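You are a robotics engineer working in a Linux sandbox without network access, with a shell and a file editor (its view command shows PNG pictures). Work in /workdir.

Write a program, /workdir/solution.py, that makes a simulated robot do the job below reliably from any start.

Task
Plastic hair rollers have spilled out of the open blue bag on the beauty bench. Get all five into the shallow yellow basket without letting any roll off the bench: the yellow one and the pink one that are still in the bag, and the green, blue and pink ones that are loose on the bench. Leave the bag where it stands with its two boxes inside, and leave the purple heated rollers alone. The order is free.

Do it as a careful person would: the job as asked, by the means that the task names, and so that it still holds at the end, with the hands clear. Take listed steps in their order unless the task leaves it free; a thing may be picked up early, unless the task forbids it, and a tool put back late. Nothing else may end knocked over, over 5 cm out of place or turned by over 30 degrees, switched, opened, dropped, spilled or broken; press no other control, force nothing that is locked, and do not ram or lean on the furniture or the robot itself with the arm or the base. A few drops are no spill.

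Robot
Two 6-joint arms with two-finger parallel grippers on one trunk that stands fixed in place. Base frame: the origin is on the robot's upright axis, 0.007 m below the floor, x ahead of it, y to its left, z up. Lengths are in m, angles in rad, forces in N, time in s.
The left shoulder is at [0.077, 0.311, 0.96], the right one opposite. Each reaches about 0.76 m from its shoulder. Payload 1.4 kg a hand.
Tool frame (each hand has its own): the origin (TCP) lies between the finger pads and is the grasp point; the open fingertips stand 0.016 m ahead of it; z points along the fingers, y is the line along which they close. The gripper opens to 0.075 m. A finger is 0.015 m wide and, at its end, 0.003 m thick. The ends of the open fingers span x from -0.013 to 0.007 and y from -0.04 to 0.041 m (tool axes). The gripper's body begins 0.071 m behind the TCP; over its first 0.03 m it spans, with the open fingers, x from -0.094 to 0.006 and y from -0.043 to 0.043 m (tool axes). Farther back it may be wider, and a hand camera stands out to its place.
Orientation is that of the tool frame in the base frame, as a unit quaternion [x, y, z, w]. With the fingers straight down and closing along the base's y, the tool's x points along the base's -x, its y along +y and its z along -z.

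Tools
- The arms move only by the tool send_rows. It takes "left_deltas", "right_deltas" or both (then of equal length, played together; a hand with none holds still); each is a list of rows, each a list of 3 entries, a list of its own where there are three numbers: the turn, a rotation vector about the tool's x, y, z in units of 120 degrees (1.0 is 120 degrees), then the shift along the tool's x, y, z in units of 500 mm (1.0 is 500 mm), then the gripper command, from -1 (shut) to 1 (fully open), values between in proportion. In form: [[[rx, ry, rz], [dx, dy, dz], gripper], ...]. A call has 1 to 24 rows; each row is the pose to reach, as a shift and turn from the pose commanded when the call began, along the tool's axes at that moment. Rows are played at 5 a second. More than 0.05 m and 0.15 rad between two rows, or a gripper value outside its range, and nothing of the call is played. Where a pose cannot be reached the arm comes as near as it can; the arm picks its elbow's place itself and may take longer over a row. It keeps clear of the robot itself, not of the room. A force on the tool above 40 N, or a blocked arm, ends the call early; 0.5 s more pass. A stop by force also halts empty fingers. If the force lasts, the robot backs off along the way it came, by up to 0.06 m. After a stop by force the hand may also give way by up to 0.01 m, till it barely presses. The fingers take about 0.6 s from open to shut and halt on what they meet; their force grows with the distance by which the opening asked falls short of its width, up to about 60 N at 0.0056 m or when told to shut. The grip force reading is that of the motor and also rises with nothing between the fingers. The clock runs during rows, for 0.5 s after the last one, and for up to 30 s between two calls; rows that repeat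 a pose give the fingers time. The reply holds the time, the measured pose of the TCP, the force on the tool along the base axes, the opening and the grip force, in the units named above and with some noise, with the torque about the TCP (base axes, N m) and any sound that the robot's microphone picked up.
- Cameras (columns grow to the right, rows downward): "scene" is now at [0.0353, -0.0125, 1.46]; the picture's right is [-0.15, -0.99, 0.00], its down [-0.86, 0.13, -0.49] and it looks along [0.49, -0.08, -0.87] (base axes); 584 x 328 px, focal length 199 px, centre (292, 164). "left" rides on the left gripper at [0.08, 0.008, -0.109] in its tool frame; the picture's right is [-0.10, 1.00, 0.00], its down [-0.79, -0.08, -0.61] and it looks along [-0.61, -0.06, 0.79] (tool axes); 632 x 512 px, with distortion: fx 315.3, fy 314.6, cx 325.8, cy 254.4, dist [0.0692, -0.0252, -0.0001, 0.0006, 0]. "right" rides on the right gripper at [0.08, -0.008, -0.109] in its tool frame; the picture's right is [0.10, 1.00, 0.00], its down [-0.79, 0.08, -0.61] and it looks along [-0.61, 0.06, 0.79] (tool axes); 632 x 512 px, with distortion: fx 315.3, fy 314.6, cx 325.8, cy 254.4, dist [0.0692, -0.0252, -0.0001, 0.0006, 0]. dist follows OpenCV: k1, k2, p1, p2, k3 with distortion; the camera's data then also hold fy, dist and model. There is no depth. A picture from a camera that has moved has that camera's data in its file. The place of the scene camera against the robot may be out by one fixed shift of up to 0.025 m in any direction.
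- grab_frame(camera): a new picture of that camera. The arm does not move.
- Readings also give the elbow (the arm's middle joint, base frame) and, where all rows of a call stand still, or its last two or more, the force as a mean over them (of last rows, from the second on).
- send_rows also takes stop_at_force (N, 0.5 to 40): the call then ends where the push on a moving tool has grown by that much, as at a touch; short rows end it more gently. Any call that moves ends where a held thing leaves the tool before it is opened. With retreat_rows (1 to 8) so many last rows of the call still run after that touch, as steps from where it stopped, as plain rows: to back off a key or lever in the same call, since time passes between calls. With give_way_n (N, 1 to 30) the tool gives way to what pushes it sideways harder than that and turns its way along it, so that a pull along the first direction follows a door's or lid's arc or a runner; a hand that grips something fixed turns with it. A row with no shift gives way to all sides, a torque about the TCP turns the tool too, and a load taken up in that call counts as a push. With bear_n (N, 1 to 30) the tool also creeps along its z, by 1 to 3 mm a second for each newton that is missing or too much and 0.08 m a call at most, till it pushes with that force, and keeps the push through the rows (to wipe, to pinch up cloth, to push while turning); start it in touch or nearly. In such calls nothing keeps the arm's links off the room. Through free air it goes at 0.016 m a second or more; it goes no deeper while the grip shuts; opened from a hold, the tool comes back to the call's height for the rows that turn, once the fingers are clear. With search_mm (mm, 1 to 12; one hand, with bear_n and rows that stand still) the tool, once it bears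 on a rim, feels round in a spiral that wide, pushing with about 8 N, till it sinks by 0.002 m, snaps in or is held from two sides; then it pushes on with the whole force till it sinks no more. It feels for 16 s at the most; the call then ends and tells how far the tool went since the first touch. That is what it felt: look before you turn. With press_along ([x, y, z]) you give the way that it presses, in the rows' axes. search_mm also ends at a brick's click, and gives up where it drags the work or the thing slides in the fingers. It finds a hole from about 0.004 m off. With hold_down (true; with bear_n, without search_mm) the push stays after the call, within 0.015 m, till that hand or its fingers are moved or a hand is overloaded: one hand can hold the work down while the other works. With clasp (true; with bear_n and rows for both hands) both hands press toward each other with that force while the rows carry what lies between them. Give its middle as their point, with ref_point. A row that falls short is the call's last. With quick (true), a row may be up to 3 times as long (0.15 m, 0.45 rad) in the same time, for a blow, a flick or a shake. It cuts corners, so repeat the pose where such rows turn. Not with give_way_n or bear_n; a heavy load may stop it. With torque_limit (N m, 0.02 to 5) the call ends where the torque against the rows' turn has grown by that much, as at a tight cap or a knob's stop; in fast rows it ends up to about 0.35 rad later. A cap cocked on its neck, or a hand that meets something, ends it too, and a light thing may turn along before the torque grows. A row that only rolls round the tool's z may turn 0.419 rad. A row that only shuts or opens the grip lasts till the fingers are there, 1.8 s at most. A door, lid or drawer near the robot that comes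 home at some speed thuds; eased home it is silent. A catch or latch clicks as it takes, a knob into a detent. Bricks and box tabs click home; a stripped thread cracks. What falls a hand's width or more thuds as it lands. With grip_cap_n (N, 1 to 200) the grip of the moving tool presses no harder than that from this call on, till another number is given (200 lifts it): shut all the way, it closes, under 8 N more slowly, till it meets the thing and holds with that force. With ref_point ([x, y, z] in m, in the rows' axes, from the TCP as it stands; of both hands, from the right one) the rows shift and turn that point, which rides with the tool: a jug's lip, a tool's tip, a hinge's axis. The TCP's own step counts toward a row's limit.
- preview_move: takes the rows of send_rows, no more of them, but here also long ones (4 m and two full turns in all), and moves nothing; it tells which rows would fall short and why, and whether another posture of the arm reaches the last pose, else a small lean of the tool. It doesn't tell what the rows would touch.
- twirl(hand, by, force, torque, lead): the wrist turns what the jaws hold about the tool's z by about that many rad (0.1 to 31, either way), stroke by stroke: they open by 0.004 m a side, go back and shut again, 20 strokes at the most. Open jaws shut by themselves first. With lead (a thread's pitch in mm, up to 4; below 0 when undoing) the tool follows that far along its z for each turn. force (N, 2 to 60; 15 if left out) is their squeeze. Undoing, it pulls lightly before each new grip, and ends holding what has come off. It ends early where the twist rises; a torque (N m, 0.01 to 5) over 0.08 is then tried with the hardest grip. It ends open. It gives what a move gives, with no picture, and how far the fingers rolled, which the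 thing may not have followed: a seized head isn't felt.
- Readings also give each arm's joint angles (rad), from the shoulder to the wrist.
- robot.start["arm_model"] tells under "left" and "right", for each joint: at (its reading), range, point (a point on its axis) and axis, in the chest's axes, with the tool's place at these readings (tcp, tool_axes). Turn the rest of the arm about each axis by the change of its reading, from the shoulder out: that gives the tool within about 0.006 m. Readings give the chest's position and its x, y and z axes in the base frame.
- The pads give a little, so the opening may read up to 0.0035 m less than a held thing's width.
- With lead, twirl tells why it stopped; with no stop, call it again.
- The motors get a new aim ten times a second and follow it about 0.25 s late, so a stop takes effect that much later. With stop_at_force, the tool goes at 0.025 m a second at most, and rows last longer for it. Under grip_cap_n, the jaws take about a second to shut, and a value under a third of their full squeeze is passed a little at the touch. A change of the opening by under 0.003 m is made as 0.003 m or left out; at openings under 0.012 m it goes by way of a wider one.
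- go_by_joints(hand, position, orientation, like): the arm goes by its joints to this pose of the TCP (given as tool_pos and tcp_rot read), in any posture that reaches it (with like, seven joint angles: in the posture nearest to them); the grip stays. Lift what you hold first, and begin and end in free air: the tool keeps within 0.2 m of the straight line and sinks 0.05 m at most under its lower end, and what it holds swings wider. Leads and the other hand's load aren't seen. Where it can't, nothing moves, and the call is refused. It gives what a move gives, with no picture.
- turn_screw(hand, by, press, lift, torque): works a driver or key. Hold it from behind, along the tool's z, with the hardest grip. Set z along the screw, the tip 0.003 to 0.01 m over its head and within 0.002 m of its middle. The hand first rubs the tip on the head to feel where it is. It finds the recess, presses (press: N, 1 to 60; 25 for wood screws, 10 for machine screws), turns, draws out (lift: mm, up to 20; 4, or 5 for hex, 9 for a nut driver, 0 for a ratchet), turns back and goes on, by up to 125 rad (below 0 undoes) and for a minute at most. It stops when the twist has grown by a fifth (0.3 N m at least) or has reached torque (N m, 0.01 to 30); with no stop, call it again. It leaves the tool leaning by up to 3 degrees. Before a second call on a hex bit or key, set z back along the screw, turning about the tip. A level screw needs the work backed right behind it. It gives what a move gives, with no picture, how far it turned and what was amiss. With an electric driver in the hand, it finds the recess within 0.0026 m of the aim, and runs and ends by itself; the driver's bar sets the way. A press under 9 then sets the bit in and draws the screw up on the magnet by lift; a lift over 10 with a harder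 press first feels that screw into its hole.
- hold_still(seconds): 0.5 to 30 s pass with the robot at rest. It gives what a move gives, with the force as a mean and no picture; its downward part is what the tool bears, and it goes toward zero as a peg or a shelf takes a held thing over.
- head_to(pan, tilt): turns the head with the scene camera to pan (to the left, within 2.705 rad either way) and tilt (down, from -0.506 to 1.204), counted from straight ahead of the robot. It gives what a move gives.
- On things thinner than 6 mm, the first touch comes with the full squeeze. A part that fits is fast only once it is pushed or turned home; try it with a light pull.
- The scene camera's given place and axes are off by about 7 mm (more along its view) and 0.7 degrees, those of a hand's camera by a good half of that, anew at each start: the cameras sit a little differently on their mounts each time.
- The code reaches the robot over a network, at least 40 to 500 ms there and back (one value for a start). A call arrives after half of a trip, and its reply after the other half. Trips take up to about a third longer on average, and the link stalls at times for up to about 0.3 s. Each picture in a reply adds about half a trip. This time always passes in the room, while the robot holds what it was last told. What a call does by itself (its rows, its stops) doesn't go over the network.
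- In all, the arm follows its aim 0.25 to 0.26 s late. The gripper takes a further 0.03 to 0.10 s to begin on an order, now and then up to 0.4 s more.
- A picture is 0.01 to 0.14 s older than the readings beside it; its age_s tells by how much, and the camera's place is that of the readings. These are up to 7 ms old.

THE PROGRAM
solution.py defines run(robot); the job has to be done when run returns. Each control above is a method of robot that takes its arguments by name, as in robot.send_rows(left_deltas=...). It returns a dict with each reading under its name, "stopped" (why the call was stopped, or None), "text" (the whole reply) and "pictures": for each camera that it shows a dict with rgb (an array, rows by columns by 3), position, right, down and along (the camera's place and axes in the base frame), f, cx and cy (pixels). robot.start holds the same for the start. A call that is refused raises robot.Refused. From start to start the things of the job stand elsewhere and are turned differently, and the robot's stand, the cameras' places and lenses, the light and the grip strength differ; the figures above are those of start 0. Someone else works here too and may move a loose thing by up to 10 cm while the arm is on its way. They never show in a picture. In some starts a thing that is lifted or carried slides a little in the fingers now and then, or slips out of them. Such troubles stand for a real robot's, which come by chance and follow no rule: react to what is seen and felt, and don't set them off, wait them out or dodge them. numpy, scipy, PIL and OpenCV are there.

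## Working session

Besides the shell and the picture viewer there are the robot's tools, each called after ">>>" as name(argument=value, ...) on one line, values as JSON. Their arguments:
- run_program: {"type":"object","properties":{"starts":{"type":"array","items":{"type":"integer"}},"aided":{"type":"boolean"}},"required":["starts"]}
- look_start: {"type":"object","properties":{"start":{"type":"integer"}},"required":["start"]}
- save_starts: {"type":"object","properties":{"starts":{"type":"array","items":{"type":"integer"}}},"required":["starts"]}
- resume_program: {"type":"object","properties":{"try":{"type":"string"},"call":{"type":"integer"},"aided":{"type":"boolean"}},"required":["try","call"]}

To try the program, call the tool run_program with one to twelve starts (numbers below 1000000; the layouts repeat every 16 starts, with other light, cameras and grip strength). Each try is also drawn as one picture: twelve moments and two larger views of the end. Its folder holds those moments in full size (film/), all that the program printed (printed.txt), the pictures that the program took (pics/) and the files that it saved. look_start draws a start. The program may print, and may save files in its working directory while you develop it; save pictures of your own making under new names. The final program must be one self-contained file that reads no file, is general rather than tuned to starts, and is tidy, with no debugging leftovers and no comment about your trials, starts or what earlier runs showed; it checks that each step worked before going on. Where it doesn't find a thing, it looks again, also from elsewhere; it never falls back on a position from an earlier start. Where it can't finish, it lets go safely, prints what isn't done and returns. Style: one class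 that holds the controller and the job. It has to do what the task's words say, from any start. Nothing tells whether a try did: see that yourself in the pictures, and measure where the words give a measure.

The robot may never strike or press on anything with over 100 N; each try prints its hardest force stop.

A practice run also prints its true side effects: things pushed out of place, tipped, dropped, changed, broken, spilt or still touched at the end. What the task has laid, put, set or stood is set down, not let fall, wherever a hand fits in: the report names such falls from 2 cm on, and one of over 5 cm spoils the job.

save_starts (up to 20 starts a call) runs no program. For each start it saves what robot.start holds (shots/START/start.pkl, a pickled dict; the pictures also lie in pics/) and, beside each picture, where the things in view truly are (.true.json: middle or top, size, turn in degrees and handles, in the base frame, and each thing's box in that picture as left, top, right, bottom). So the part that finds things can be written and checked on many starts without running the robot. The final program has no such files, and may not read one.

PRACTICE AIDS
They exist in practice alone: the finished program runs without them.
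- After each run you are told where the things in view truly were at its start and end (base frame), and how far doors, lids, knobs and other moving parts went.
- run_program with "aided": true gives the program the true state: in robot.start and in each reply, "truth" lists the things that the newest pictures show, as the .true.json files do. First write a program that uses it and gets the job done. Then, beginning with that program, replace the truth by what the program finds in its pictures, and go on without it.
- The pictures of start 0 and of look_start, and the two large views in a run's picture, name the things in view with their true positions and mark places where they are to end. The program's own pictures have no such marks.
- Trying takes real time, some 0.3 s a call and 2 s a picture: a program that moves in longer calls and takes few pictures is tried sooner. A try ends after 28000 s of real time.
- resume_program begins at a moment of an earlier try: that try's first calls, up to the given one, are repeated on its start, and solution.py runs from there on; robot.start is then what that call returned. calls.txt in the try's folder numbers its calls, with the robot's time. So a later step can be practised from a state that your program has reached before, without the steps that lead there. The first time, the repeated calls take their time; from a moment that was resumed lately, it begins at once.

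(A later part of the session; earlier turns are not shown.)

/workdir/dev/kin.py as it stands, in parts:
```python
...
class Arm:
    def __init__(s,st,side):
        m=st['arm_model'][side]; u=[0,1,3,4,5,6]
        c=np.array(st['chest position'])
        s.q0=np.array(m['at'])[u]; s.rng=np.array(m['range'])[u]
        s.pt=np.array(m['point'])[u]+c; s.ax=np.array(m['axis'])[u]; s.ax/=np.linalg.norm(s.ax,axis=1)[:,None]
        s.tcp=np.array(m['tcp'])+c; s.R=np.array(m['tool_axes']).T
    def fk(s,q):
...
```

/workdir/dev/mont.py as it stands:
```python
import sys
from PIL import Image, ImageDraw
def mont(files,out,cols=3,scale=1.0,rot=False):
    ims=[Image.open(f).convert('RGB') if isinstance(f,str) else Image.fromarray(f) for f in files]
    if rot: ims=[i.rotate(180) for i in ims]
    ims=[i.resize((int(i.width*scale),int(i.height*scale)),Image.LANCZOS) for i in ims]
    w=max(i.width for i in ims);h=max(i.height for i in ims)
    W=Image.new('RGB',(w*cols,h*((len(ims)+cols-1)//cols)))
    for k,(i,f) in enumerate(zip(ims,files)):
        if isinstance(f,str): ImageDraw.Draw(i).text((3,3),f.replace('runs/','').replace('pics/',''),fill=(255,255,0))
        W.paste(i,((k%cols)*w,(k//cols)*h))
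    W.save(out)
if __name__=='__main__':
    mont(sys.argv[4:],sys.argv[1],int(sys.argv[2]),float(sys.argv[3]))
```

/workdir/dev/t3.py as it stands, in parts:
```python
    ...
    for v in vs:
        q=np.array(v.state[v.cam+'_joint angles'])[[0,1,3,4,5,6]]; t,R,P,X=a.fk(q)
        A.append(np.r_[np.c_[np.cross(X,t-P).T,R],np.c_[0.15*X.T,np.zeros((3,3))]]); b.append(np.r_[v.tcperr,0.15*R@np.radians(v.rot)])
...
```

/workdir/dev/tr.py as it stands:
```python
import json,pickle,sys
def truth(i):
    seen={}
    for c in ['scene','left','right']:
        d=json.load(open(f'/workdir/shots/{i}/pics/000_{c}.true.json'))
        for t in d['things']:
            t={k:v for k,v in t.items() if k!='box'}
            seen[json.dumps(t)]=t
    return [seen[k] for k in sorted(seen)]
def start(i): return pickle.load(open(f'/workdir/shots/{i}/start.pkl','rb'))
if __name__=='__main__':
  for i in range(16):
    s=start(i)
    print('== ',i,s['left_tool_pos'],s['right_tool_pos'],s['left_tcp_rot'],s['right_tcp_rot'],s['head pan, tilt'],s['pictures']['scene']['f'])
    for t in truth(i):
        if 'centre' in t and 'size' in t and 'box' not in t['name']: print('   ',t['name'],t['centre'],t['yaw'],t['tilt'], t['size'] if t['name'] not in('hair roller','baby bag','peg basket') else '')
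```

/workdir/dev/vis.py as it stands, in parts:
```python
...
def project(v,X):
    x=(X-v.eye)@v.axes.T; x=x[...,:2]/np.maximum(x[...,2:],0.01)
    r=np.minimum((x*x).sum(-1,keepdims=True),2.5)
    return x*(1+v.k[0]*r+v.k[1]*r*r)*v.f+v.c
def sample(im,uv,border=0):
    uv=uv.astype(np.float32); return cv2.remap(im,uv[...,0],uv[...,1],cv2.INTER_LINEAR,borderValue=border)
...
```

View /workdir/dev/a.png

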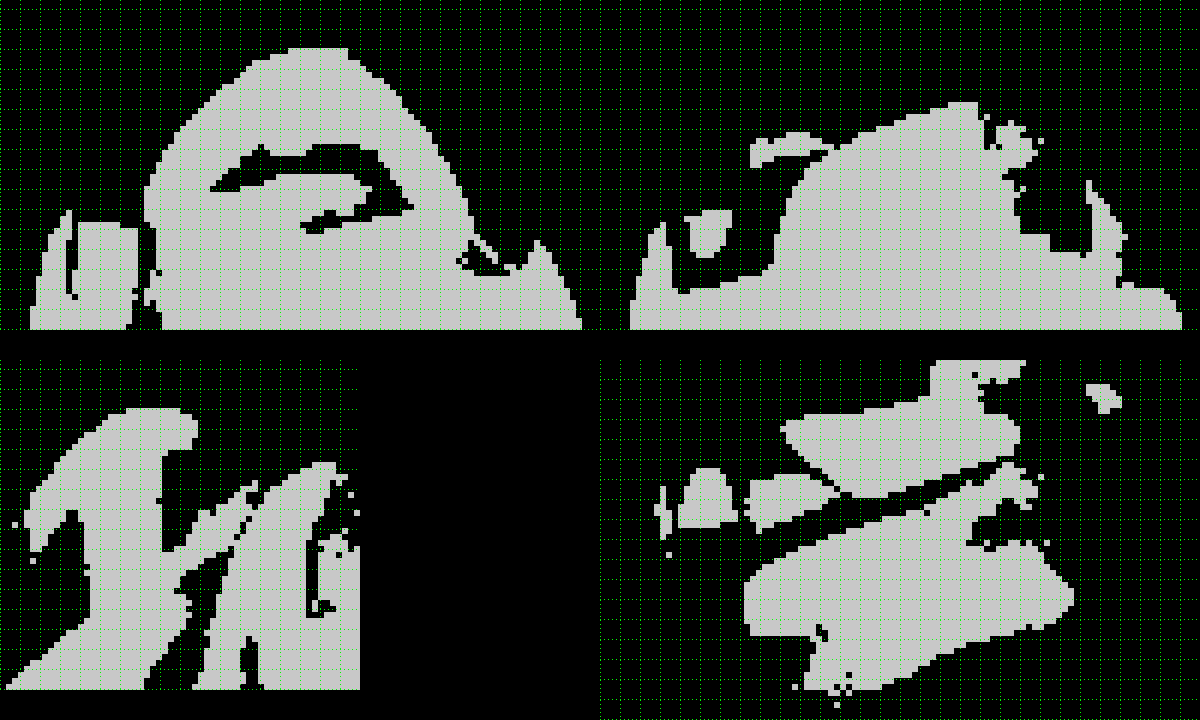

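```bash
cd /workdir && cat > dev/t4.py <<'E'
import sys,pickle,glob,os; sys.path.insert(0,'dev')
from vis import *
from tr import start
from mont import mont
from scipy.optimize import least_squares
np.set_printoptions(precision=1,suppress=True,linewidth=200)
views=[v for v in pickle.load(open('dev/views.pkl','rb')) if (v.cam=='right' and v.tag[0]=='roller') or (v.cam=='left' and v.tag[0]=='basket')]
def arc(p,n=24,lo=.12):
    t=np.linspace(lo,1-lo,n)*np.pi; s=np.sin(t); c=np.cos(t)*(1-p[6]*10)+(1-2*t/np.pi)*p[6]*10
    return np.c_[p[0]+p[1]*c,p[2]+(p[3]-p[2])*s,.065+(p[4]-.065)*s]
def sides(v,p,lo):
    _,_,c,R=v.objs[-1]; X=arc(p,lo=lo)@R.T+c; T=np.gradient(X,axis=0); n=np.cross(T,X-v.eye); n/=np.linalg.norm(n,axis=1)[:,None]
    return project(v,np.r_[X+n*p[5],X-n*p[5]]),project(v,np.r_[X,X])
for v in views: v.g=cv2.GaussianBlur(v.raw,(0,0),1.2)
P=[np.array([0,.07,-.035,-.02,.19,.012,0.02]),np.array([0,.06,.055,.055,.155,.012,0.02])]
for k in(0,1):
  for reach in (25,20,15,10,8,5,4,3):
    J=[];o=[]
    for v in views:
        uv,mid=sides(v,P[k],.08); N=uv-mid; N/=np.linalg.norm(N,axis=1)[:,None]; s=np.arange(-reach,reach+1)
        c=sample(v.g,uv[:,None]+N[:,None]*s[:,None]).astype(float); bl=c[...,2]-c[...,1]*(.8 if k==0 else 1); gr=-np.gradient(bl,axis=1); i=gr.argmax(1); ok=(gr.max(1)>3)&(c.sum(-1).min(1)>0)
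        o.append(s[i][ok]); J.append(np.stack([((sides(v,P[k]+1e-5*e,.08)[0]-uv)*N).sum(1)/1e-5 for e in np.eye(7)],1)[ok])
    J=np.vstack(J);o=np.concatenate(o);w=1/(1+(o/(reach/2))**2); P[k]=P[k]+np.linalg.solve(J.T@(J*w[:,None])+1e4*np.eye(7),J.T@(w*o))
  print(P[k]*1000,np.median(np.abs(o)))
ims=[]
for v in views[::7][:6]:
    im=v.raw.copy()
    for p in P:
        for u in sides(v,p,0)[0]: cv2.circle(im,tuple((u+.5).astype(int)),1,(255,255,255),-1)
    ims.append(im[:330])
mont(ims,'dev/a.png',3,0.8)
ims=[]
for side in('left','right'):
  T=[]
  for i in sorted(int(d) for d in os.listdir('shots')):
    p=start(i)['pictures'][side]; im=cv2.GaussianBlur(p['rgb'].astype(np.float32)/255,(0,0),1); ref=np.median(im[450:500,200:450].reshape(-1,3),0)
    h,s,b=cv2.split(cv2.cvtColor(im/ref*ref[1],cv2.COLOR_RGB2HSV))
    m=cv2.morphologyEx(((s<.17)&(b<.42)).astype(np.uint8),cv2.MORPH_OPEN,np.ones((3,3))); m[:195]=0; m[300:]=0; t=[]
    try:
      for u0,u1 in((180,290),(370,480)):
        n,l,stt,_=cv2.connectedComponentsWithStats(m[:,u0:u1]); k=1+stt[1:,4].argmax(); y,x=np.nonzero(l==k); t+=[x[y<y.min()+6].mean()+u0,y.min()]
      T.append(t)
    except: print('fail',i,side)
    o=p['rgb'].copy(); o[cv2.morphologyEx(m,cv2.MORPH_GRADIENT,np.ones((2,2)))>0]=(0,255,0); ims.append(o[190:300,180:480])
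  print(side,np.median(T,0),np.mean(T,0),np.std(T,0))
  p=start(0)['pictures'][side]; s=start(0); R=Rotation.from_quat(s[side+'_tcp_rot']).as_matrix(); ax=np.array([p['right'],p['down'],p['along']])@R; e=R.T@(p['position']-s[side+'_tool_pos']); print(np.round(ax,4).tolist())
  for uv in np.median(T,0).reshape(2,2):
      d=np.r_[cv2.undistortPoints(uv[None,None],np.array([[p['f'],0,p['cx']],[0,p['fy'],p['cy']],[0,0,1]]),p['dist'])[0,0],1]@ax; print('  tip',(e+d*(0.016-e[2])/d[2])*1000,e*1000)
mont(ims,'dev/b.png',8,0.65)
E
python3 dev/t4.py
```

```text
[  0.2  88.8 -29.6 -29.2 184.4  13.8  62.1] 1.0
[  0.3  54.3  50.   50.1 148.7  11.5  -1.3] 1.0
left [239.6 224.5 412.  210. ] [239.6 225.1 413.1 210.2] [5.7 4.5 6.7 4.9]
[[-0.0959, 0.9954, -0.0019], [-0.7882, -0.0771, -0.6105], [-0.6079, -0.0572, 0.792]]
  tip [  5.7 -39.6  16. ] [  80.5    7.7 -109.4]
  tip [ 5.7 39.7 16. ] [  80.5    7.7 -109.4]
right [238.  211.  412.7 226.5] [238.5 211.3 413.7 226.9] [5.8 5.3 6.8 5. ]
[[0.0987, 0.9951, -0.0003], [-0.7875, 0.0779, -0.6115], [-0.6085, 0.0606, 0.7914]]
  tip [  4.7 -40.6  16. ] [  80.5   -8.2 -109.6]
  tip [ 4.4 40.3 16. ] [  80.5   -8.2 -109.6]
```

View /workdir/dev/a.png

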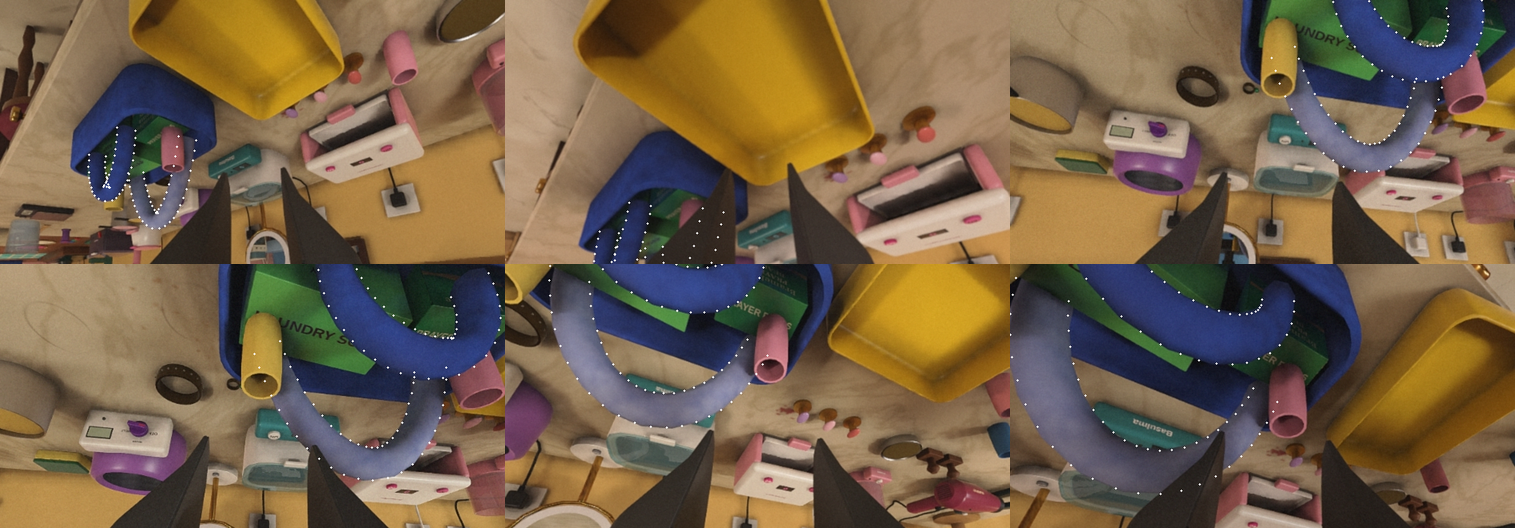

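View /workdir/dev/b.png

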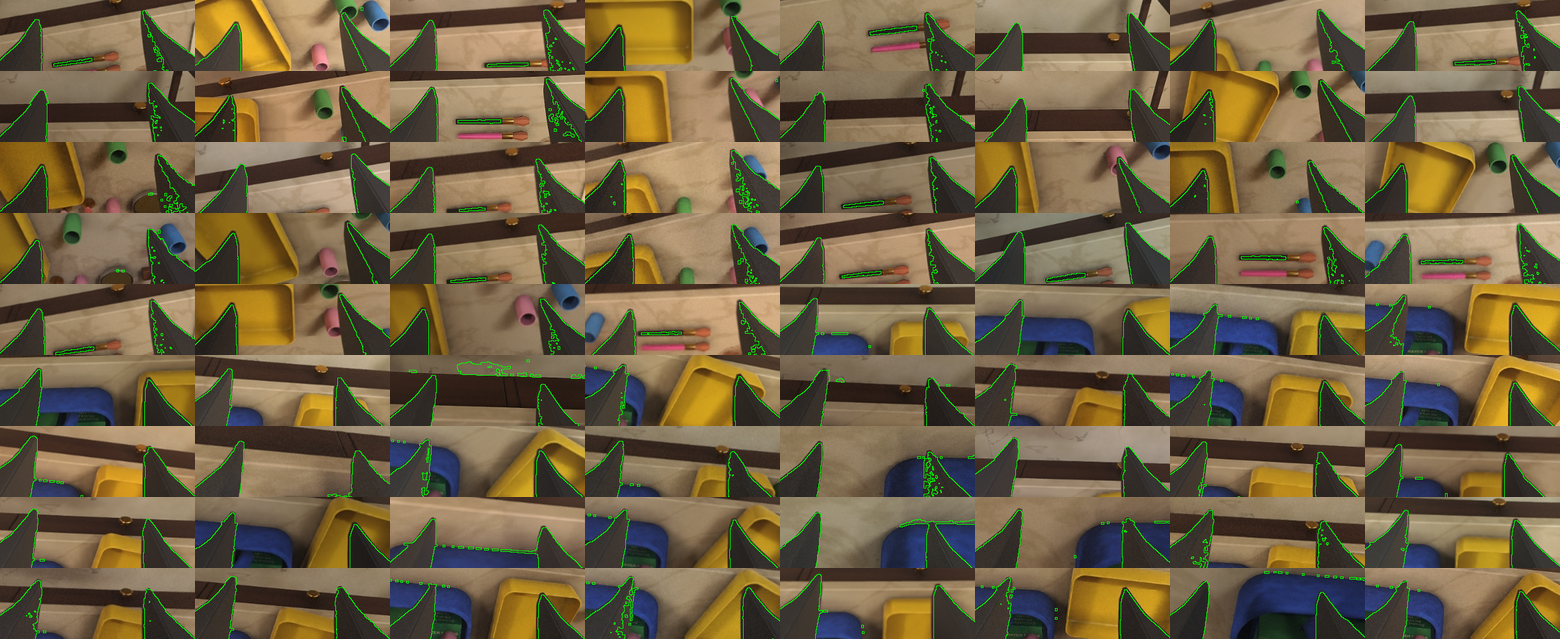

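```bash
cd /workdir && cat > core.py <<'E'
"""Puts the five plastic hair rollers into the yellow basket.

The rollers, the basket and the bag are found by fitting their outlines to coloured areas of the
pictures. A Kalman filter joins these fits and so also learns the height of the bench and the errors
of the head camera and of both arms. Grasps, spots in the basket and the ways between them are chosen
by the clearance of a model of the hand. Places are in the base frame, with z counted from the bench top.
"""
from itertools import product
from types import SimpleNamespace as Record

import cv2
import numpy as np
from scipy.spatial import cKDTree
from scipy.spatial.transform import Rotation

UP = np.array([0.0, 0.0, 1.0])
DEG = np.pi / 180
JOINTS = [0, 1, 3, 4, 5, 6]
FULL_OPEN = 0.075
GRIP_N = 15
RADIUS, HALF = 0.016, 0.03
BASKET_FLOOR = 0.003
STAND_OFF = 0.065
# Half length, half width, corner radius and height of the rim.
BASKET = (0.1095, 0.0746, 0.02, 0.05)
BAG = (0.135, 0.075, 0.04, 0.0724)
# Hue from, hue to, saturation from, saturation to.
COLOURS = {
    "pink": (335, 370, 0.24, 0.62),
    "green": (75, 140, 0.28, 1.0),
    "blue": (185, 220, 0.22, 1.0),
    "yellow": (36, 56, 0.52, 0.78),
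    "basket": (31, 50, 0.68, 1.0),
    "bag": (220, 245, 0.36, 1.0),
    "boxes": (100, 160, 0.3, 1.0),
    "handle": (215, 290, 0.08, 0.36),
    "bench": (24, 46, 0.15, 0.5),
}
# Cross sections of a finger from its tip back: tool z, least tool x, thickness.
FINGER = np.array([[0.016, -0.008, 0.003], [-0.006, -0.027, 0.008], [-0.031, -0.050, 0.016],
                   [-0.048, -0.072, 0.023], [-0.060, -0.095, 0.027], [-0.085, -0.095, 0.027]])


def turn(vector):
    return Rotation.from_rotvec(vector).as_matrix()


def turn_of(matrix):
    return Rotation.from_matrix(matrix).as_rotvec()


def length(vectors):
    return np.sqrt(np.sum(np.square(vectors), axis=-1))


def unit(vectors):
    return vectors / (length(vectors)[..., None] + 1e-12)


def grid(*axes):
    return np.stack(np.meshgrid(*axes, indexing="ij"), -1).reshape(-1, len(axes))


def attitude(heading, tilt):
    """Tool axes with level jaws, the fingers tilted from straight down toward the heading."""
    angles = np.stack(np.broadcast_arrays(heading, np.pi - tilt), -1)
    return Rotation.from_euler("ZY", angles).as_matrix()


def ring(half_x, half_y, corner, z, count=32):
    a = (np.arange(count) + 0.5) * 2 * np.pi / count
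    return np.c_[np.sign(np.cos(a)) * (half_x - corner) + corner * np.cos(a),
                 np.sign(np.sin(a)) * (half_y - corner) + corner * np.sin(a), np.full(count, z)]


def corner_distance(a, b):
    """Signed distance to the region where both a and b are negative."""
    return np.hypot(np.maximum(a, 0), np.maximum(b, 0)) + np.minimum(np.maximum(a, b), 0)


def outside(vessel, points):
    """Level distance by which points lie outside the rim of the basket or bag."""
    half_x, half_y, corner, _ = vessel.size
    local = np.abs((points - vessel.centre) @ vessel.axes)
    return corner_distance(local[..., 0] - half_x + corner, local[..., 1] - half_y + corner) - corner


def project(view, points):
    x = (points - view.eye) @ view.axes.T
    x = x[..., :2] / np.maximum(x[..., 2:], 0.01)
    r2 = np.minimum(np.sum(x * x, -1, keepdims=True), 2.5)
    return x * (1 + view.dist[0] * r2 + view.dist[1] * r2 * r2) * view.focal + view.middle


def sample(image, pixels, border=0):
    """Image values at an array of pixels, rows by columns by 2."""
    parts = np.array_split(pixels.astype(np.float32), 1 + len(pixels) // 30000)
    return np.concatenate([cv2.remap(image, p, None, cv2.INTER_LINEAR, borderValue=border) for p in parts])


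def fill_hull(image, pixels):
    cv2.fillConvexPoly(image, cv2.convexHull(np.round(pixels).astype(np.int32)), 1)
    return image


class RollerJob:
    def __init__(self, robot):
        self.robot = robot
        self.reading = robot.start
        self.state, self.cov = np.zeros(0), np.zeros((0, 0))
        self.bench = self.add_state([0.03])
        self.state[self.bench] = 0.78
        self.head = self.add_state([0.012] * 3 + [0.012] * 3)
        self.arms = [self.make_arm("left", 1), self.make_arm("right", -1)]
        self.basket = self.make_thing("basket", "basket", size=BASKET,
                                      shape=np.r_[ring(*BASKET), ring(0.1064, 0.071, 0.017, 0.001)])
        self.bag = self.make_thing("bag", "bag", size=BAG, shape=np.r_[ring(*BAG), ring(0.133, 0.073, 0.039, 0.003)])
        tube = np.vstack([ring(r, r, r, end * z) for r, z in ((0.0157, 0.0285), (0.0138, 0.0304)) for end in (-1, 1)])
        self.rollers = [
            self.make_thing(f"{colour} roller from the {origin}", colour, shape=tube, origin=origin,
                            placed=False, failures=0)
            for colour, origin in (("pink", "bag"), ("yellow", "bag"),
                                   ("green", "bench"), ("blue", "bench"), ("pink", "bench"))]
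        t = np.linspace(0, np.pi, 60)
        tall = np.c_[0.034 * np.cos(t) + 0.055 * (1 - 2 * t / np.pi), np.full(60, -0.0295), 0.065 + 0.12 * np.sin(t)]
        short = np.c_[0.054 * np.cos(t), np.full(60, 0.05), 0.065 + 0.084 * np.sin(t)]
        self.handles = [(cKDTree(tall), 0.0145), (cKDTree(short), 0.012)]
        self.clutter = None
        self.lookalikes = []

    def add_state(self, sigmas):
        index = len(self.state) + np.arange(len(sigmas))
        self.state = np.r_[self.state, np.zeros(len(sigmas))]
        self.cov = np.pad(self.cov, (0, len(sigmas)))
        self.cov[index, index] = np.square(sigmas)
        return index

    def make_thing(self, name, colour, **more):
        return Record(name=name, colour=colour, centre=None, axes=None, index=self.add_state([1.0] * 6), **more)

    def make_arm(self, name, sign):
        model = {key: np.array(value) for key, value in self.reading["arm_model"][name].items()}
        chest = np.array(self.reading["chest position"])
        arm = Record(name=name, sign=sign, at=model["at"][JOINTS], limits=model["range"][JOINTS],
                     points=model["point"][JOINTS] + chest, hinges=unit(model["axis"][JOINTS]),
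                     tcp=model["tcp"] + chest, tool=model["tool_axes"].T,
                     shift=self.add_state([0.006] * 3), play=self.add_state(np.array([1.5, 1.5, 1.5, 3, 2, 3]) * DEG),
                     opening=FULL_OPEN, held=None, parked=False, surveyed=False, lens_error=None)
        tcp, _, joints, _ = self.forward(arm, [0, 0, 0, 0, np.pi / 2, 0])
        arm.base = np.r_[joints[0, :2], joints[1, 2]]
        arm.links = np.diff(joints[:5], axis=0)
        arm.hand = np.array([tcp[0] - joints[5, 0], 0, tcp[2] - joints[4, 2]])
        place, axes = self.read_pose(arm)
        picture = self.reading["pictures"][name]
        arm.lens = (picture["position"] - place) @ axes
        arm.lens_axes = np.array([picture["right"], picture["down"], picture["along"]]) @ axes
        return arm

    # Kinematics

    @staticmethod
    def forward(arm, angles):
        """Tool place and axes, and the joints' points and axes, at these joint angles."""
        axes, shift, points, hinges = np.eye(3), np.zeros(3), [], []
        for point, hinge, step in zip(arm.points, arm.hinges, turn(arm.hinges * (angles - arm.at)[:, None])):
            points.append(axes @ point + shift)
            hinges.append(axes @ hinge)
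            shift, axes = shift + axes @ (point - step @ point), axes @ step
        return axes @ arm.tcp + shift, axes @ arm.tool, np.array(points), np.array(hinges)

    def inverse(self, arm, places, axes):
        """Joint readings at which the tool truly has these poses, and the spare length of the arm."""
        wrist = places + self.state[self.bench] * UP - self.state[arm.shift] - axes @ arm.hand - arm.base
        swing = np.arctan2(wrist[:, 1], wrist[:, 0])
        local = turn(-swing[:, None] * UP) @ axes
        pitch = np.arctan2(local[:, 0, 2], local[:, 2, 2]) % (2 * np.pi)
        yaw, roll = -np.arcsin(local[:, 1, 2].clip(-1, 1)), np.arctan2(local[:, 1, 0], local[:, 1, 1])
        out = length(wrist[:, :2]) - arm.links[0, 0] - arm.links[3, 2] * np.sin(pitch)
        up = wrist[:, 2] - arm.links[3, 2] * np.cos(pitch)
        upper, fore = length(arm.links[1:3])
        bend = np.arccos(((out ** 2 + up ** 2 - upper ** 2 - fore ** 2) / (2 * upper * fore)).clip(-1, 1))
        shoulder = np.arctan2(out, up) - np.arctan2(fore * np.sin(bend), upper + fore * np.cos(bend))
        elbow = bend + np.arctan2(-arm.links[2, 0], arm.links[2, 2])
        angles = np.c_[-arm.sign * swing, shoulder, elbow, pitch - shoulder - elbow,
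                       np.pi / 2 - arm.sign * yaw, -arm.sign * roll]
        return angles - self.state[arm.play], upper + fore - np.hypot(out, up)

    def reaches(self, arm, places, axes, margin=1.0):
        angles, spare = self.inverse(arm, places, axes)
        slack = np.minimum(angles - arm.limits[:, 0], arm.limits[:, 1] - angles).min(1)
        return (slack > 0.06 * margin) & (spare > 0.012 * margin)

    def joint_angles(self, arm):
        return np.array(self.reading[arm.name + "_joint angles"])[JOINTS]

    def read_pose(self, arm):
        return (np.array(self.reading[arm.name + "_tool_pos"]),
                Rotation.from_quat(self.reading[arm.name + "_tcp_rot"]).as_matrix())

    def pose(self, arm, read=None):
        """Where the tool truly is, by the errors learnt so far."""
        place, axes = read or self.read_pose(arm)
        angles = self.joint_angles(arm)
        told, true = self.forward(arm, angles), self.forward(arm, angles + self.state[arm.play])
        return (place + true[0] - told[0] + self.state[arm.shift] - self.state[self.bench] * UP,
                turn(turn_of(true[1] @ told[1].T @ axes)))

    def width(self, arm):
        return self.reading[arm.name + "_width"]

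    # Pictures

    def take_view(self, arm=None):
        """A new picture of a hand's camera, or of the head's, with its colour masks."""
        camera = arm.name if arm else "scene"
        view = self.make_view(self.robot.grab_frame(camera=camera)["pictures"][camera], arm)
        if arm and arm.lens_error is None:
            self.find_fingertips(view)
        self.find_colours(view)
        view.covered = np.zeros(view.rgb.shape[:2], np.float32)
        if arm:
            for finger in self.finger_sections(self.width(arm), FINGER[:, 0], 2):
                for k in range(len(FINGER) - 1):
                    fill_hull(view.covered, project(view, finger[k:k + 2].reshape(-1, 3) @ view.tool.T + view.tcp))
            body = grid([-0.095, 0.006], [-0.05, 0.05], [-0.062, -0.14])
            fill_hull(view.covered, project(view, body @ view.tool.T + view.tcp))
            view.covered = cv2.dilate(view.covered, np.ones((7, 7)))
        return view

    def make_view(self, picture, arm):
        view = Record(arm=arm, told_eye=np.array(picture["position"]),
                      told_axes=np.array([picture["right"], picture["down"], picture["along"]]),
                      focal=np.array([picture["f"], picture.get("fy", picture["f"])]),
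                      middle=np.array([picture["cx"], picture["cy"]]), dist=picture.get("dist", (0, 0)),
                      rgb=cv2.GaussianBlur(picture["rgb"].astype(np.float32) / 255, (0, 0), 0.9 if arm else 0.5))
        self.place_view(view)
        return view

    def place_view(self, view):
        """Gives the view the camera's true place and axes, by the errors learnt so far."""
        arm = view.arm
        if arm:
            axes = view.told_axes.T @ arm.lens_axes
            view.tcp, view.tool = self.pose(arm, (view.told_eye - axes @ arm.lens, axes))
            view.eye = view.tcp + view.tool @ (arm.lens + (0 if arm.lens_error is None else arm.lens_error))
            view.axes = arm.lens_axes @ view.tool.T
        else:
            view.eye = view.told_eye + self.state[self.head[:3]] - self.state[self.bench] * UP
            view.axes = view.told_axes @ turn(self.state[self.head[3:]]).T

    def find_fingertips(self, view):
        """Learns from the fingertips in the picture how the camera sits on its mount."""
        side = self.width(view.arm) / 2 + 0.0025
        tips = np.array([[0.005, -side, 0.016], [0.005, side, 0.016]]) @ view.tool.T + view.tcp
        grey = np.median(view.rgb[450:500, 200:450], axis=(0, 1)) + 1e-3
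        _, saturation, value = cv2.split(cv2.cvtColor(view.rgb * (grey[1] / grey), cv2.COLOR_RGB2HSV))
        dark = cv2.morphologyEx(np.uint8((saturation < 0.17) & (value < 0.42)), cv2.MORPH_OPEN, np.ones((3, 3)))
        expected, found = project(view, tips), []
        for left, top in expected.astype(int) - (45, 22):
            count, labels, stats, _ = cv2.connectedComponentsWithStats(dark[top:top + 100, left:left + 90])
            if count < 2:
                return
            rows, columns = np.nonzero(labels == 1 + stats[1:, cv2.CC_STAT_AREA].argmax())
            found.append([left + columns[rows < rows.min() + 6].mean(), top + rows.min()])
        slope = np.stack([(project(view, tips - 1e-4 * axis) - expected).ravel() / 1e-4 for axis in view.tool.T], 1)
        miss = (found - expected).ravel()
        error = np.linalg.lstsq(slope, miss, rcond=None)[0]
        if length(slope @ error - miss) < 4 and length(error) < 0.014:
            view.arm.lens_error = error
            self.place_view(view)

    @staticmethod
    def find_colours(view):
        """Balances the picture on the beige bench top and makes a mask for each colour."""
        top = grid(np.arange(0.4, 0.8, 0.01), np.arange(-0.7, 0.7, 0.01), [0.0])
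        pixels = sample(view.rgb, project(view, top[None]))[0] + 1e-3
        ratio = pixels / pixels[:, 1:2]
        beige = (np.abs(ratio - [1.2, 1, 0.8]) < [0.22, 1, 0.2]).all(1) & (pixels[:, 1] > 0.3)
        if beige.sum() > 30:
            gain = [1.17, 1, 0.78] / np.median(ratio[beige], 0) * 0.5 / np.median(pixels[beige, 1])
            view.rgb = view.rgb * np.float32(gain)
        hue, saturation, value = cv2.split(cv2.cvtColor(view.rgb, cv2.COLOR_RGB2HSV))
        view.masks = {
            name: np.float32(((hue - low) % 360 < high - low) & (saturation > pale) & (saturation <= deep)
                             & (value > (0.26 if name == "bench" else 0.08)))
            for name, (low, high, pale, deep) in COLOURS.items()}

    def hidden(self, view, points):
        """Which points (rows by columns by 3) are out of the picture or behind the hand or a wall."""
        hidden = sample(view.covered, project(view, points), 1) > 0.5
        rays = view.eye - points
        for vessel in (self.basket, self.bag):
            if vessel.centre is not None:
                share = ((vessel.size[3] - points[..., 2:]) / np.maximum(rays[..., 2:], 1e-6)).clip(0, 1)
                hidden |= (outside(vessel, points) < 0) != (outside(vessel, points + share * rays) < 0)
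        return hidden

    # Fitting outlines

    @staticmethod
    def outline(view, points, count=80):
        """Evenly spaced points on the outline of a convex body, and its outward normals in the picture."""
        pixels = project(view, points)
        hull = cv2.convexHull(pixels.astype(np.float32), returnPoints=False)[:, 0]
        hull = np.r_[hull, hull[0]]
        inside = pixels[hull].clip(-view.middle, 3 * view.middle)
        run = np.r_[0, np.cumsum(length(np.diff(inside, axis=0)) + 1e-9)]
        here, ahead = (np.stack([np.interp((np.arange(count) + lead) / count * run[-1], run, points[hull, k])
                                 for k in range(3)], -1) for lead in (0.5, 0.6))
        along = unit(project(view, ahead) - project(view, here))
        return here, np.c_[along[:, 1], -along[:, 0]]

    @staticmethod
    def edges(view, pixels, normals, colour, reach):
        """How far along each normal the colour ends, and whether it clearly does."""
        steps = np.arange(-reach - 4, reach + 4.1, 0.5)
        lines = pixels[:, None] + normals[:, None] * steps[:, None]
        drop = cv2.filter2D(sample(view.masks[colour], lines), -1, np.r_[np.ones(6), 0, -np.ones(6)][None] / 6)
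        rows = np.arange(len(pixels))
        best = np.argmax((drop - 0.3 * np.abs(steps) / reach)[:, 8:-8], 1) + 8
        around = lines[rows[:, None], best[:, None] + np.arange(-6, 7)]
        rgb = sample(view.rgb, around)
        own, change = unit(rgb[:, 0]), rgb[:, -1] - rgb[:, 0]
        change -= 0.92 * own * np.sum(change * own, 1, keepdims=True)  # mere shading is no edge
        weight = np.sum(np.diff(rgb, axis=1) * change[:, None], -1).clip(1e-9) ** 2
        offsets = steps[best] + weight @ (np.arange(12) / 2 - 2.75) / weight.sum(1)
        return offsets, (drop[rows, best] > 0.55) & (sample(view.covered, around, 1).max(1) < 0.5)

    def fit(self, view, thing, centre, axes, spread):
        """Moves a thing's outline, from a guess with this covariance, onto the edges of its colour."""
        prior, change = np.linalg.inv(spread), np.zeros(6)
        blur = np.sqrt(np.trace(spread[:3, :3])) * view.focal[0] / length(centre - view.eye)
        widest = np.clip(blur, 4, 30 if view.arm else 6)
        for reach in np.round(np.geomspace(widest, 3 if view.arm else 2, 7)):
            middle = centre + change[:3]
            points, normals = self.outline(view, thing.shape @ (turn(change[3:]) @ axes).T + middle)
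            pixels = project(view, points)
            offsets, clear = self.edges(view, pixels, normals, thing.colour, reach)
            seen = sample(view.covered, (pixels + 3 * normals)[None], 1)[0] < 0.5
            if thing.colour not in ("basket", "bag"):
                seen &= ~self.hidden(view, points[None])[0]
            moves = list(np.eye(3)) + [np.cross(axis, points - middle) for axis in np.eye(3)]
            slope = np.stack([np.sum((project(view, points + 1e-5 * m) - pixels) * normals, 1) for m in moves], 1) / 1e-5
            step, scale = np.zeros(6), max(reach / 3, 0.8)
            for _ in range(4):
                weight = (clear & seen) / (1 + ((offsets - slope @ step) / scale) ** 2) ** 2 / min(2 * scale, 4) ** 2
                information = slope.T @ (slope * weight[:, None])
                step = np.linalg.solve(information + prior, slope.T @ (weight * offsets) - prior @ change)
            change += step
        agree = clear & seen & (np.abs(offsets - slope @ step) < (1.6 if view.arm else 1.0))
        return Record(centre=centre + change[:3], axes=turn(change[3:]) @ axes, information=information,
                      seen=seen.mean(), quality=agree.mean() / max(seen.mean(), 0.3))

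    # The filter

    def sensitivity(self, view, thing):
        """How the pose in which the view shows the thing depends on the state."""
        matrix = np.zeros((6, len(self.state)))
        matrix[:, thing.index] = np.eye(6)
        matrix[2, self.bench] = 1
        if view.arm:
            _, _, pivots, hinges = self.forward(view.arm, self.joint_angles(view.arm) + self.state[view.arm.play])
            pivots, shift, turns = pivots - self.state[self.bench] * UP, view.arm.shift, view.arm.play
        else:
            pivots, hinges, shift, turns = view.eye, np.eye(3), self.head[:3], self.head[3:]
        matrix[:3, shift] = -np.eye(3)
        matrix[:, turns] = -np.c_[np.cross(hinges, thing.centre - pivots), hinges].T
        return matrix

    def absorb(self, view, thing, fit):
        """Takes a fit into the filter; False where it doesn't agree with what is known."""
        matrix = self.sensitivity(view, thing)
        miss = np.r_[fit.centre - thing.centre, turn_of(fit.axes @ thing.axes.T)]
        ray = np.r_[fit.centre - view.eye, 0, 0, 0]
        size_error = 0.5 * length(ray) / view.focal[0] / np.ptp(thing.shape[:, 1])
        noise = (2 * np.linalg.inv(fit.information + np.eye(6)) + np.outer(ray, ray) * size_error ** 2
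                 + np.diag([0.0005] * 3 + [0.004 + size_error] * 3) ** 2)
        trust = np.linalg.inv(matrix @ self.cov @ matrix.T + noise)
        if miss @ trust @ miss > 30:
            return False
        gain = self.cov @ matrix.T @ trust
        change = gain @ miss
        self.state += change
        self.cov -= gain @ matrix @ self.cov
        self.cov = (self.cov + self.cov.T) / 2
        for other in self.known(self.rollers + [self.basket, self.bag]):
            other.centre = other.centre + change[other.index[:3]]
            other.axes = turn(change[other.index[3:]]) @ other.axes
        self.place_view(view)
        return True

    def assume(self, thing, centre, axes, sigmas):
        """Forgets where the thing was and gives it this pose."""
        thing.centre, thing.axes = centre, axes
        self.cov[thing.index] = 0
        self.cov[:, thing.index] = 0
        self.cov[thing.index, thing.index] = np.square(sigmas)

    @staticmethod
    def known(things, but=None):
        return [thing for thing in things if thing.centre is not None and thing is not but]

    # Finding things

    def confirm(self, view, thing):
        """Whether the view shows the thing where it is believed to be; if so, learns from it."""
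        if thing.centre is None or self.share_in_view(view, thing) < 0.2:
            return False
        matrix = self.sensitivity(view, thing)
        spread = 4 * matrix @ self.cov @ matrix.T + np.diag([0.003] * 3 + [0.02] * 3) ** 2
        fit = self.fit(view, thing, thing.centre, thing.axes, spread)
        return fit.quality > 0.55 and self.absorb(view, thing, fit)

    @staticmethod
    def share_in_view(view, thing):
        points = thing.shape @ thing.axes.T + thing.centre
        if np.any((points - view.eye) @ view.axes[2] < 0.011):
            return 0.0
        return 1 - sample(view.covered, project(view, points[None]), 1).mean()

    def seek_vessel(self, view, vessel):
        """Looks for the basket or the bag near its last place or, without one, round its largest patch of colour."""
        mask = view.masks[vessel.colour]
        around = vessel.centre
        if around is None:
            cells = grid(np.arange(0.25, 0.85, 0.01), np.arange(-0.7, 0.7, 0.01), [0.04]).reshape(60, 140, 3)
            amount = cv2.GaussianBlur(sample(mask, project(view, cells)), (0, 0), 7, borderType=cv2.BORDER_CONSTANT)
            around = cells.reshape(-1, 3)[amount.argmax()]
        neutral = view.covered + sum(view.masks[name] for name in ("pink", "green", "blue", "boxes", "handle"))
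        worth = cv2.resize(np.where(mask > 0, 1, np.minimum(neutral, 1) - 1), None, fx=0.25, fy=0.25,
                           interpolation=cv2.INTER_AREA)
        steps = np.arange(-0.12, 0.121, 0.02)
        centres = around * [1, 1, 0] + grid(steps, steps, [0.0])
        guesses = []
        for axes in turn(np.arange(0, 180, 15)[:, None] * DEG * UP):
            corners = (project(view, centres[:, None] + vessel.shape[::2] @ axes.T) - 1.5) / 4
            scores = [np.vdot(worth, fill_hull(np.zeros_like(worth), c)) for c in corners]
            guesses.append((max(scores), centres[np.argmax(scores)], axes))
        lean = 0.05 if view.arm else 0.015
        spread = np.diag([0.03, 0.03, 0.03, lean, lean, 0.2]) ** 2
        fit = max((self.fit(view, vessel, centre, axes, spread)
                   for _, centre, axes in sorted(guesses, key=lambda guess: -guess[0])[:3]),
                  key=lambda f: f.quality * f.seen)
        if fit.quality < 0.55:
            return False
        yaw = np.arctan2(fit.axes[1, 0], fit.axes[0, 0])
        if vessel is self.bag:
            tall = self.handles[0][0].data
            shown = [sample(view.masks["handle"], project(view, (tall * flip @ fit.axes.T + fit.centre)[None])).mean()
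                     for flip in ([1, 1, 1], [-1, -1, 1])]
            if shown[1] > shown[0]:
                yaw, fit.axes = yaw + np.pi, fit.axes * [-1, -1, 1]
        self.assume(vessel, fit.centre * [1, 1, 0], turn(yaw * UP), [0.1, 0.1, 0.0005, 0.002, 0.002, 0.3])
        return self.absorb(view, vessel, fit)

    def roller_scores(self, view, colour, centres, along):
        """For each guess of a roller: the share of its inside that has the colour, less that of its surround."""
        ray = unit(centres - view.eye)
        across = unit(np.cross(along, ray))
        depth, foreshortening = np.cross(ray, across), np.abs(np.sum(along * ray, 1, keepdims=True))
        a = (np.arange(8) + 0.5) * np.pi / 4
        sideways, endways = np.r_[np.cos(a), 1, 1, 1, -1, -1, -1], np.r_[np.sin(a), np.zeros(6)]
        spine = centres[:, None] + along[:, None] * HALF * np.r_[np.sign(np.sin(a)), [-0.6, 0, 0.6] * 2][:, None]
        core, skin, surround = (spine + across[:, None] * ((RADIUS + grow) * sideways)[:, None]
                                + depth[:, None] * ((RADIUS * foreshortening + grow) * endways)[..., None]
                                for grow in (-0.012, -0.005, 0.007))
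        inside = np.concatenate([core, skin], 1)
        shown = ~self.hidden(view, inside)
        mask = view.masks[colour]
        return (np.sum(sample(mask, project(view, inside)) * shown, 1) / np.maximum(shown.sum(1), 14)
                - sample(mask, project(view, surround)).mean(1))

    def roller_guesses(self, view, roller, cells):
        """The best few resting poses of a roller over these cells of the bench: score, centre, axis."""
        in_bag, in_basket = outside(self.bag, cells), outside(self.basket, cells)
        feet = [cells[(in_bag > 0.008) & (in_basket > 0.008)], cells[in_basket < -0.012] + BASKET_FLOOR * UP]
        feet += [cells[in_bag < -0.012] + height * UP for height in (0.076, 0.01)]
        bonus = np.repeat([0, 0, 0, -0.1], [len(f) for f in feet])
        feet, guesses = np.vstack(feet), []
        nearby = cv2.dilate(view.masks[roller.colour], np.ones((5, 5)))
        taken = [other.centre for other in self.known(self.rollers, but=roller) if other.colour == roller.colour]
        for axis in [UP] + [np.array([np.cos(a), np.sin(a), 0]) for a in np.arange(0, 180, 20) * DEG]:
            centres = feet + UP * (HALF if axis[2] else RADIUS)
            likely = sample(nearby, project(view, (centres + (0.022 if axis[2] else 0.008) * UP)[:, None]))[:, 0] > 0.5
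            for place in taken + self.lookalikes:
                likely &= length(np.cross(unit(centres - view.eye), place - view.eye)) > 0.018
            if likely.any():
                centres = centres[likely]
                scores = self.roller_scores(view, roller.colour, centres, np.tile(axis, (len(centres), 1)))
                scores += bonus[likely] + 0.05 * axis[2]
                for _ in range(2):
                    best = centres[scores.argmax()]
                    guesses.append((scores.max(), best, axis))
                    scores[length(centres - best) < 0.03] = -1
        return sorted((guess for guess in guesses if guess[0] > 0.45), key=lambda guess: -guess[0])[:5]

    def seek_roller(self, view, roller, around=None, radius=0.13):
        """Looks for a roller, standing or lying, round a place or on the whole bench."""
        cells = grid(np.arange(0.24, 0.88, 0.004), np.arange(-0.8, 0.8, 0.004), [0.0])
        if around is not None:
            cells = cells[length((cells - around)[:, :2]) < radius]
        finds = []
        for score, centre, axis in self.roller_guesses(view, roller, cells):
            axes = turn(np.cross(UP, axis) * np.pi / 2)
            lean = 0.15 if view.arm else 0.03
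            spread = np.diag([0.008, 0.008, 0.015 if view.arm else 0.003, lean, lean, 0.25]) ** 2
            fit = self.fit(view, roller, centre, axes, spread)
            if fit.quality > (0.6 if view.arm else 0.45):
                finds.append((score + fit.quality, centre[2], fit))
        for _, height, fit in sorted(finds, key=lambda find: -find[0])[:1]:
            axis = fit.axes[:, 2]
            resting = UP if axis[2] > 0.7 else unit(axis * [1, 1, 0])
            propped = resting @ axis < np.cos(12 * DEG)
            unsure = propped or outside(self.bag, fit.centre) < 0 or abs(fit.centre[2] - height) > 0.01
            lean = 0.3 if propped else 0.015
            self.assume(roller, np.r_[fit.centre[:2], height], turn(np.cross(axis, resting)) @ fit.axes,
                        [0.05, 0.05, 0.015 if unsure else 0.001, lean, lean, 0.3])
            self.absorb(view, roller, fit)
        return bool(finds)

    def map_clutter(self, view):
        """Notes whatever else stands on the bench, as columns up to where the bench shows behind them."""
        other = 1 - view.masks["bench"]
        for thing in self.known(self.rollers + [self.basket, self.bag]):
            outline = fill_hull(np.zeros_like(other), project(view, thing.shape @ thing.axes.T + thing.centre))
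            other *= 1 - cv2.dilate(outline, np.ones((5, 5)))
        other *= 1 - cv2.dilate(view.masks["handle"], np.ones((5, 5)))
        heights = np.arange(0.004, 0.13, 0.008)
        columns = grid(np.arange(0.25, 0.95, 0.006), np.arange(-0.7, 0.7, 0.006), heights).reshape(-1, len(heights), 3)
        filled = np.cumprod(sample(other, project(view, columns)) > 0.5, axis=1) > 0
        self.clutter = cKDTree(columns[filled])

    def look_over_bench(self, pan=0.0, tilt=0.92):
        """Finds the things with the head's camera, both arms out of its way."""
        for arm in reversed(self.arms):
            self.park(arm)
        turned = length(np.subtract(self.reading["head pan, tilt"], (pan, tilt)))
        if turned > 0.02:
            self.reading = self.robot.head_to(pan=pan, tilt=tilt)
            self.cov[self.head, self.head] += (0.015 * turned) ** 2
        view = self.take_view()
        for vessel in (self.basket, self.bag):
            if not (self.confirm(view, vessel) or self.seek_vessel(view, vessel)):
                return False
        for roller in [r for r in self.rollers if not self.confirm(view, r)]:
            if roller.placed and roller.colour == "yellow":
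                continue
            if roller.centre is None and roller.origin == "bag" and self.seek_roller(view, roller, self.bag.centre):
                continue
            if not self.seek_roller(view, roller) and not roller.placed:
                roller.centre = None
        self.map_clutter(view)
        return True

    def look(self, arm, target):
        """Updates all that a hand's camera shows; tells whether it found the target."""
        view = self.take_view(arm)
        if arm.held:
            self.check_hold(view)
        things = [target] + self.known([self.basket, self.bag] + self.rollers, but=target)
        missed = [thing for thing in things if not self.confirm(view, thing)]
        missed = [thing for thing in missed if not self.confirm(view, thing)]
        if not any(thing is target for thing in missed):
            return True
        if target is self.basket:
            return self.seek_vessel(view, target)
        return self.seek_roller(view, target, target.centre)

    def check_hold(self, view):
        """Measures how the roller sits in the fingers, and masks it out of the view."""
        held = view.arm.held
        spread = np.diag([0.006] * 3 + [0.2] * 3) ** 2
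        fit = self.fit(view, held.roller, view.tcp + view.tool @ held.centre, view.tool @ held.axes, spread)
        if fit.quality > 0.6:
            held.centre, held.axes = (fit.centre - view.tcp) @ view.tool, view.tool.T @ fit.axes
        points = (1.15 * held.roller.shape @ held.axes.T + held.centre) @ view.tool.T + view.tcp
        fill_hull(view.covered, project(view, points))

    # Clearance

    @staticmethod
    def finger_sections(opening, depths, count):
        """Points on both fingers in the tool frame: finger by depth by point by 3."""
        least, thick = (np.interp(-depths, -FINGER[:, 0], FINGER[:, k])[:, None] for k in (1, 2))
        share, face = grid(np.linspace(0, 1, count), [0, 1]).T
        x, y = 0.006 + (least - 0.006) * share, opening / 2 + thick * face
        return np.array([np.stack(np.broadcast_arrays(x, side * y, depths[:, None]), -1) for side in (-1, 1)])

    def hand_balls(self, arm, opening):
        """The hand as balls in the tool frame: x, y, z, radius."""
        depths = np.array([0.016, 0.008, 0.0, -0.01, -0.02, -0.032, -0.046, -0.06, -0.085])
        fingers = self.finger_sections(opening, depths, 3).reshape(-1, 3)
        body = grid([-0.08, -0.044, -0.008], [-0.028, 0, 0.028], [-0.08], [0.016])
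        wrist = grid([-0.044], [0], [-0.12, -0.16, -0.2], [0.032])
        stick = grid([0.0, 0.02, 0.04, 0.06], [arm.lens[1]], [-0.116], [0.008])
        camera = np.r_[arm.lens - 0.011 * arm.lens_axes[2], 0.019]
        return np.vstack([np.pad(fingers, ((0, 0), (0, 1))), body, wrist, stick, camera])

    def distance(self, points, but=None):
        """Distance from points to the basket's wall, the bag and the rollers, up to 0.04 m."""
        flat = points.reshape(-1, 3)
        gap = corner_distance(np.abs(outside(self.basket, flat) + 0.003) - 0.003, flat[:, 2] - BASKET[3]).clip(None, 0.04)
        near = np.nonzero(length(flat - self.bag.centre - 0.07 * UP) < 0.2)[0]
        gap[near] = np.minimum(gap[near], corner_distance(outside(self.bag, flat[near]), flat[near, 2] - 0.08))
        for arch, thickness in self.handles:
            reach = arch.query((flat[near] - self.bag.centre) @ self.bag.axes, distance_upper_bound=0.055)[0]
            gap[near] = np.minimum(gap[near], reach - thickness)
        for roller in self.known(self.rollers, but=but):
            near = np.nonzero(length(flat - roller.centre) < 0.075)[0]
            local = (flat[near] - roller.centre) @ roller.axes
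            gap[near] = np.minimum(gap[near], corner_distance(length(local[:, :2]) - RADIUS, np.abs(local[:, 2]) - HALF))
        return gap.reshape(points.shape[:-1])

    def clearance(self, arm, places, axes, opening, but=None, held=None):
        """Least room round the hand, and what it holds, in each pose."""
        balls = self.hand_balls(arm, opening)
        points = places[:, None] + balls[:, :3] @ axes.transpose(0, 2, 1)
        gap = np.minimum(self.distance(points, but), points[..., 2] + 0.01 * (balls[:, 2] > 0)) - balls[:, 3]
        loose = self.clutter.query(points, distance_upper_bound=0.04)[0] - balls[:, 3]
        room = np.minimum(gap.min(1), 0.006 + 0.6 * loose.min(1).clip(0))  # the clutter is only roughly known
        if held:
            skin = np.vstack([ring(RADIUS, RADIUS, RADIUS, z, 8) for z in (-HALF, 0, HALF)]) @ held.axes.T + held.centre
            room = np.minimum(room, self.distance(places[:, None] + skin @ axes.transpose(0, 2, 1), but).min(1))
        return room

    # Planning

    @staticmethod
    def stand_off(axes, height=STAND_OFF):
        """The shift from a grasp back to where the hand looks at it."""
        back = 0.35 * UP - axes[..., 2]
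        return back * height / back[..., 2:]

    @staticmethod
    def bearing(arm, places):
        return np.arctan2(places[..., 1] - arm.base[1], places[..., 0] - arm.base[0])

    @staticmethod
    def tightness(room):
        return (np.maximum(0.016 - room, 0) / 0.004) ** 2

    def plan_grasps(self, arm, roller):
        """The best grasp of this arm for each tilt, best first."""
        axis = roller.axes[:, 2] * np.copysign(1, roller.axes[2, 2])
        bearing = self.bearing(arm, roller.centre)
        if axis[2] > 0.9:
            heading, tilt, opening, short = grid(bearing + np.arange(-75, 76, 12.5) * DEG, np.arange(10, 67, 4) * DEG,
                                                 [0.064, 0.054], [0, 0.005]).T
            ahead = np.c_[np.cos(heading), np.sin(heading), 0 * heading]
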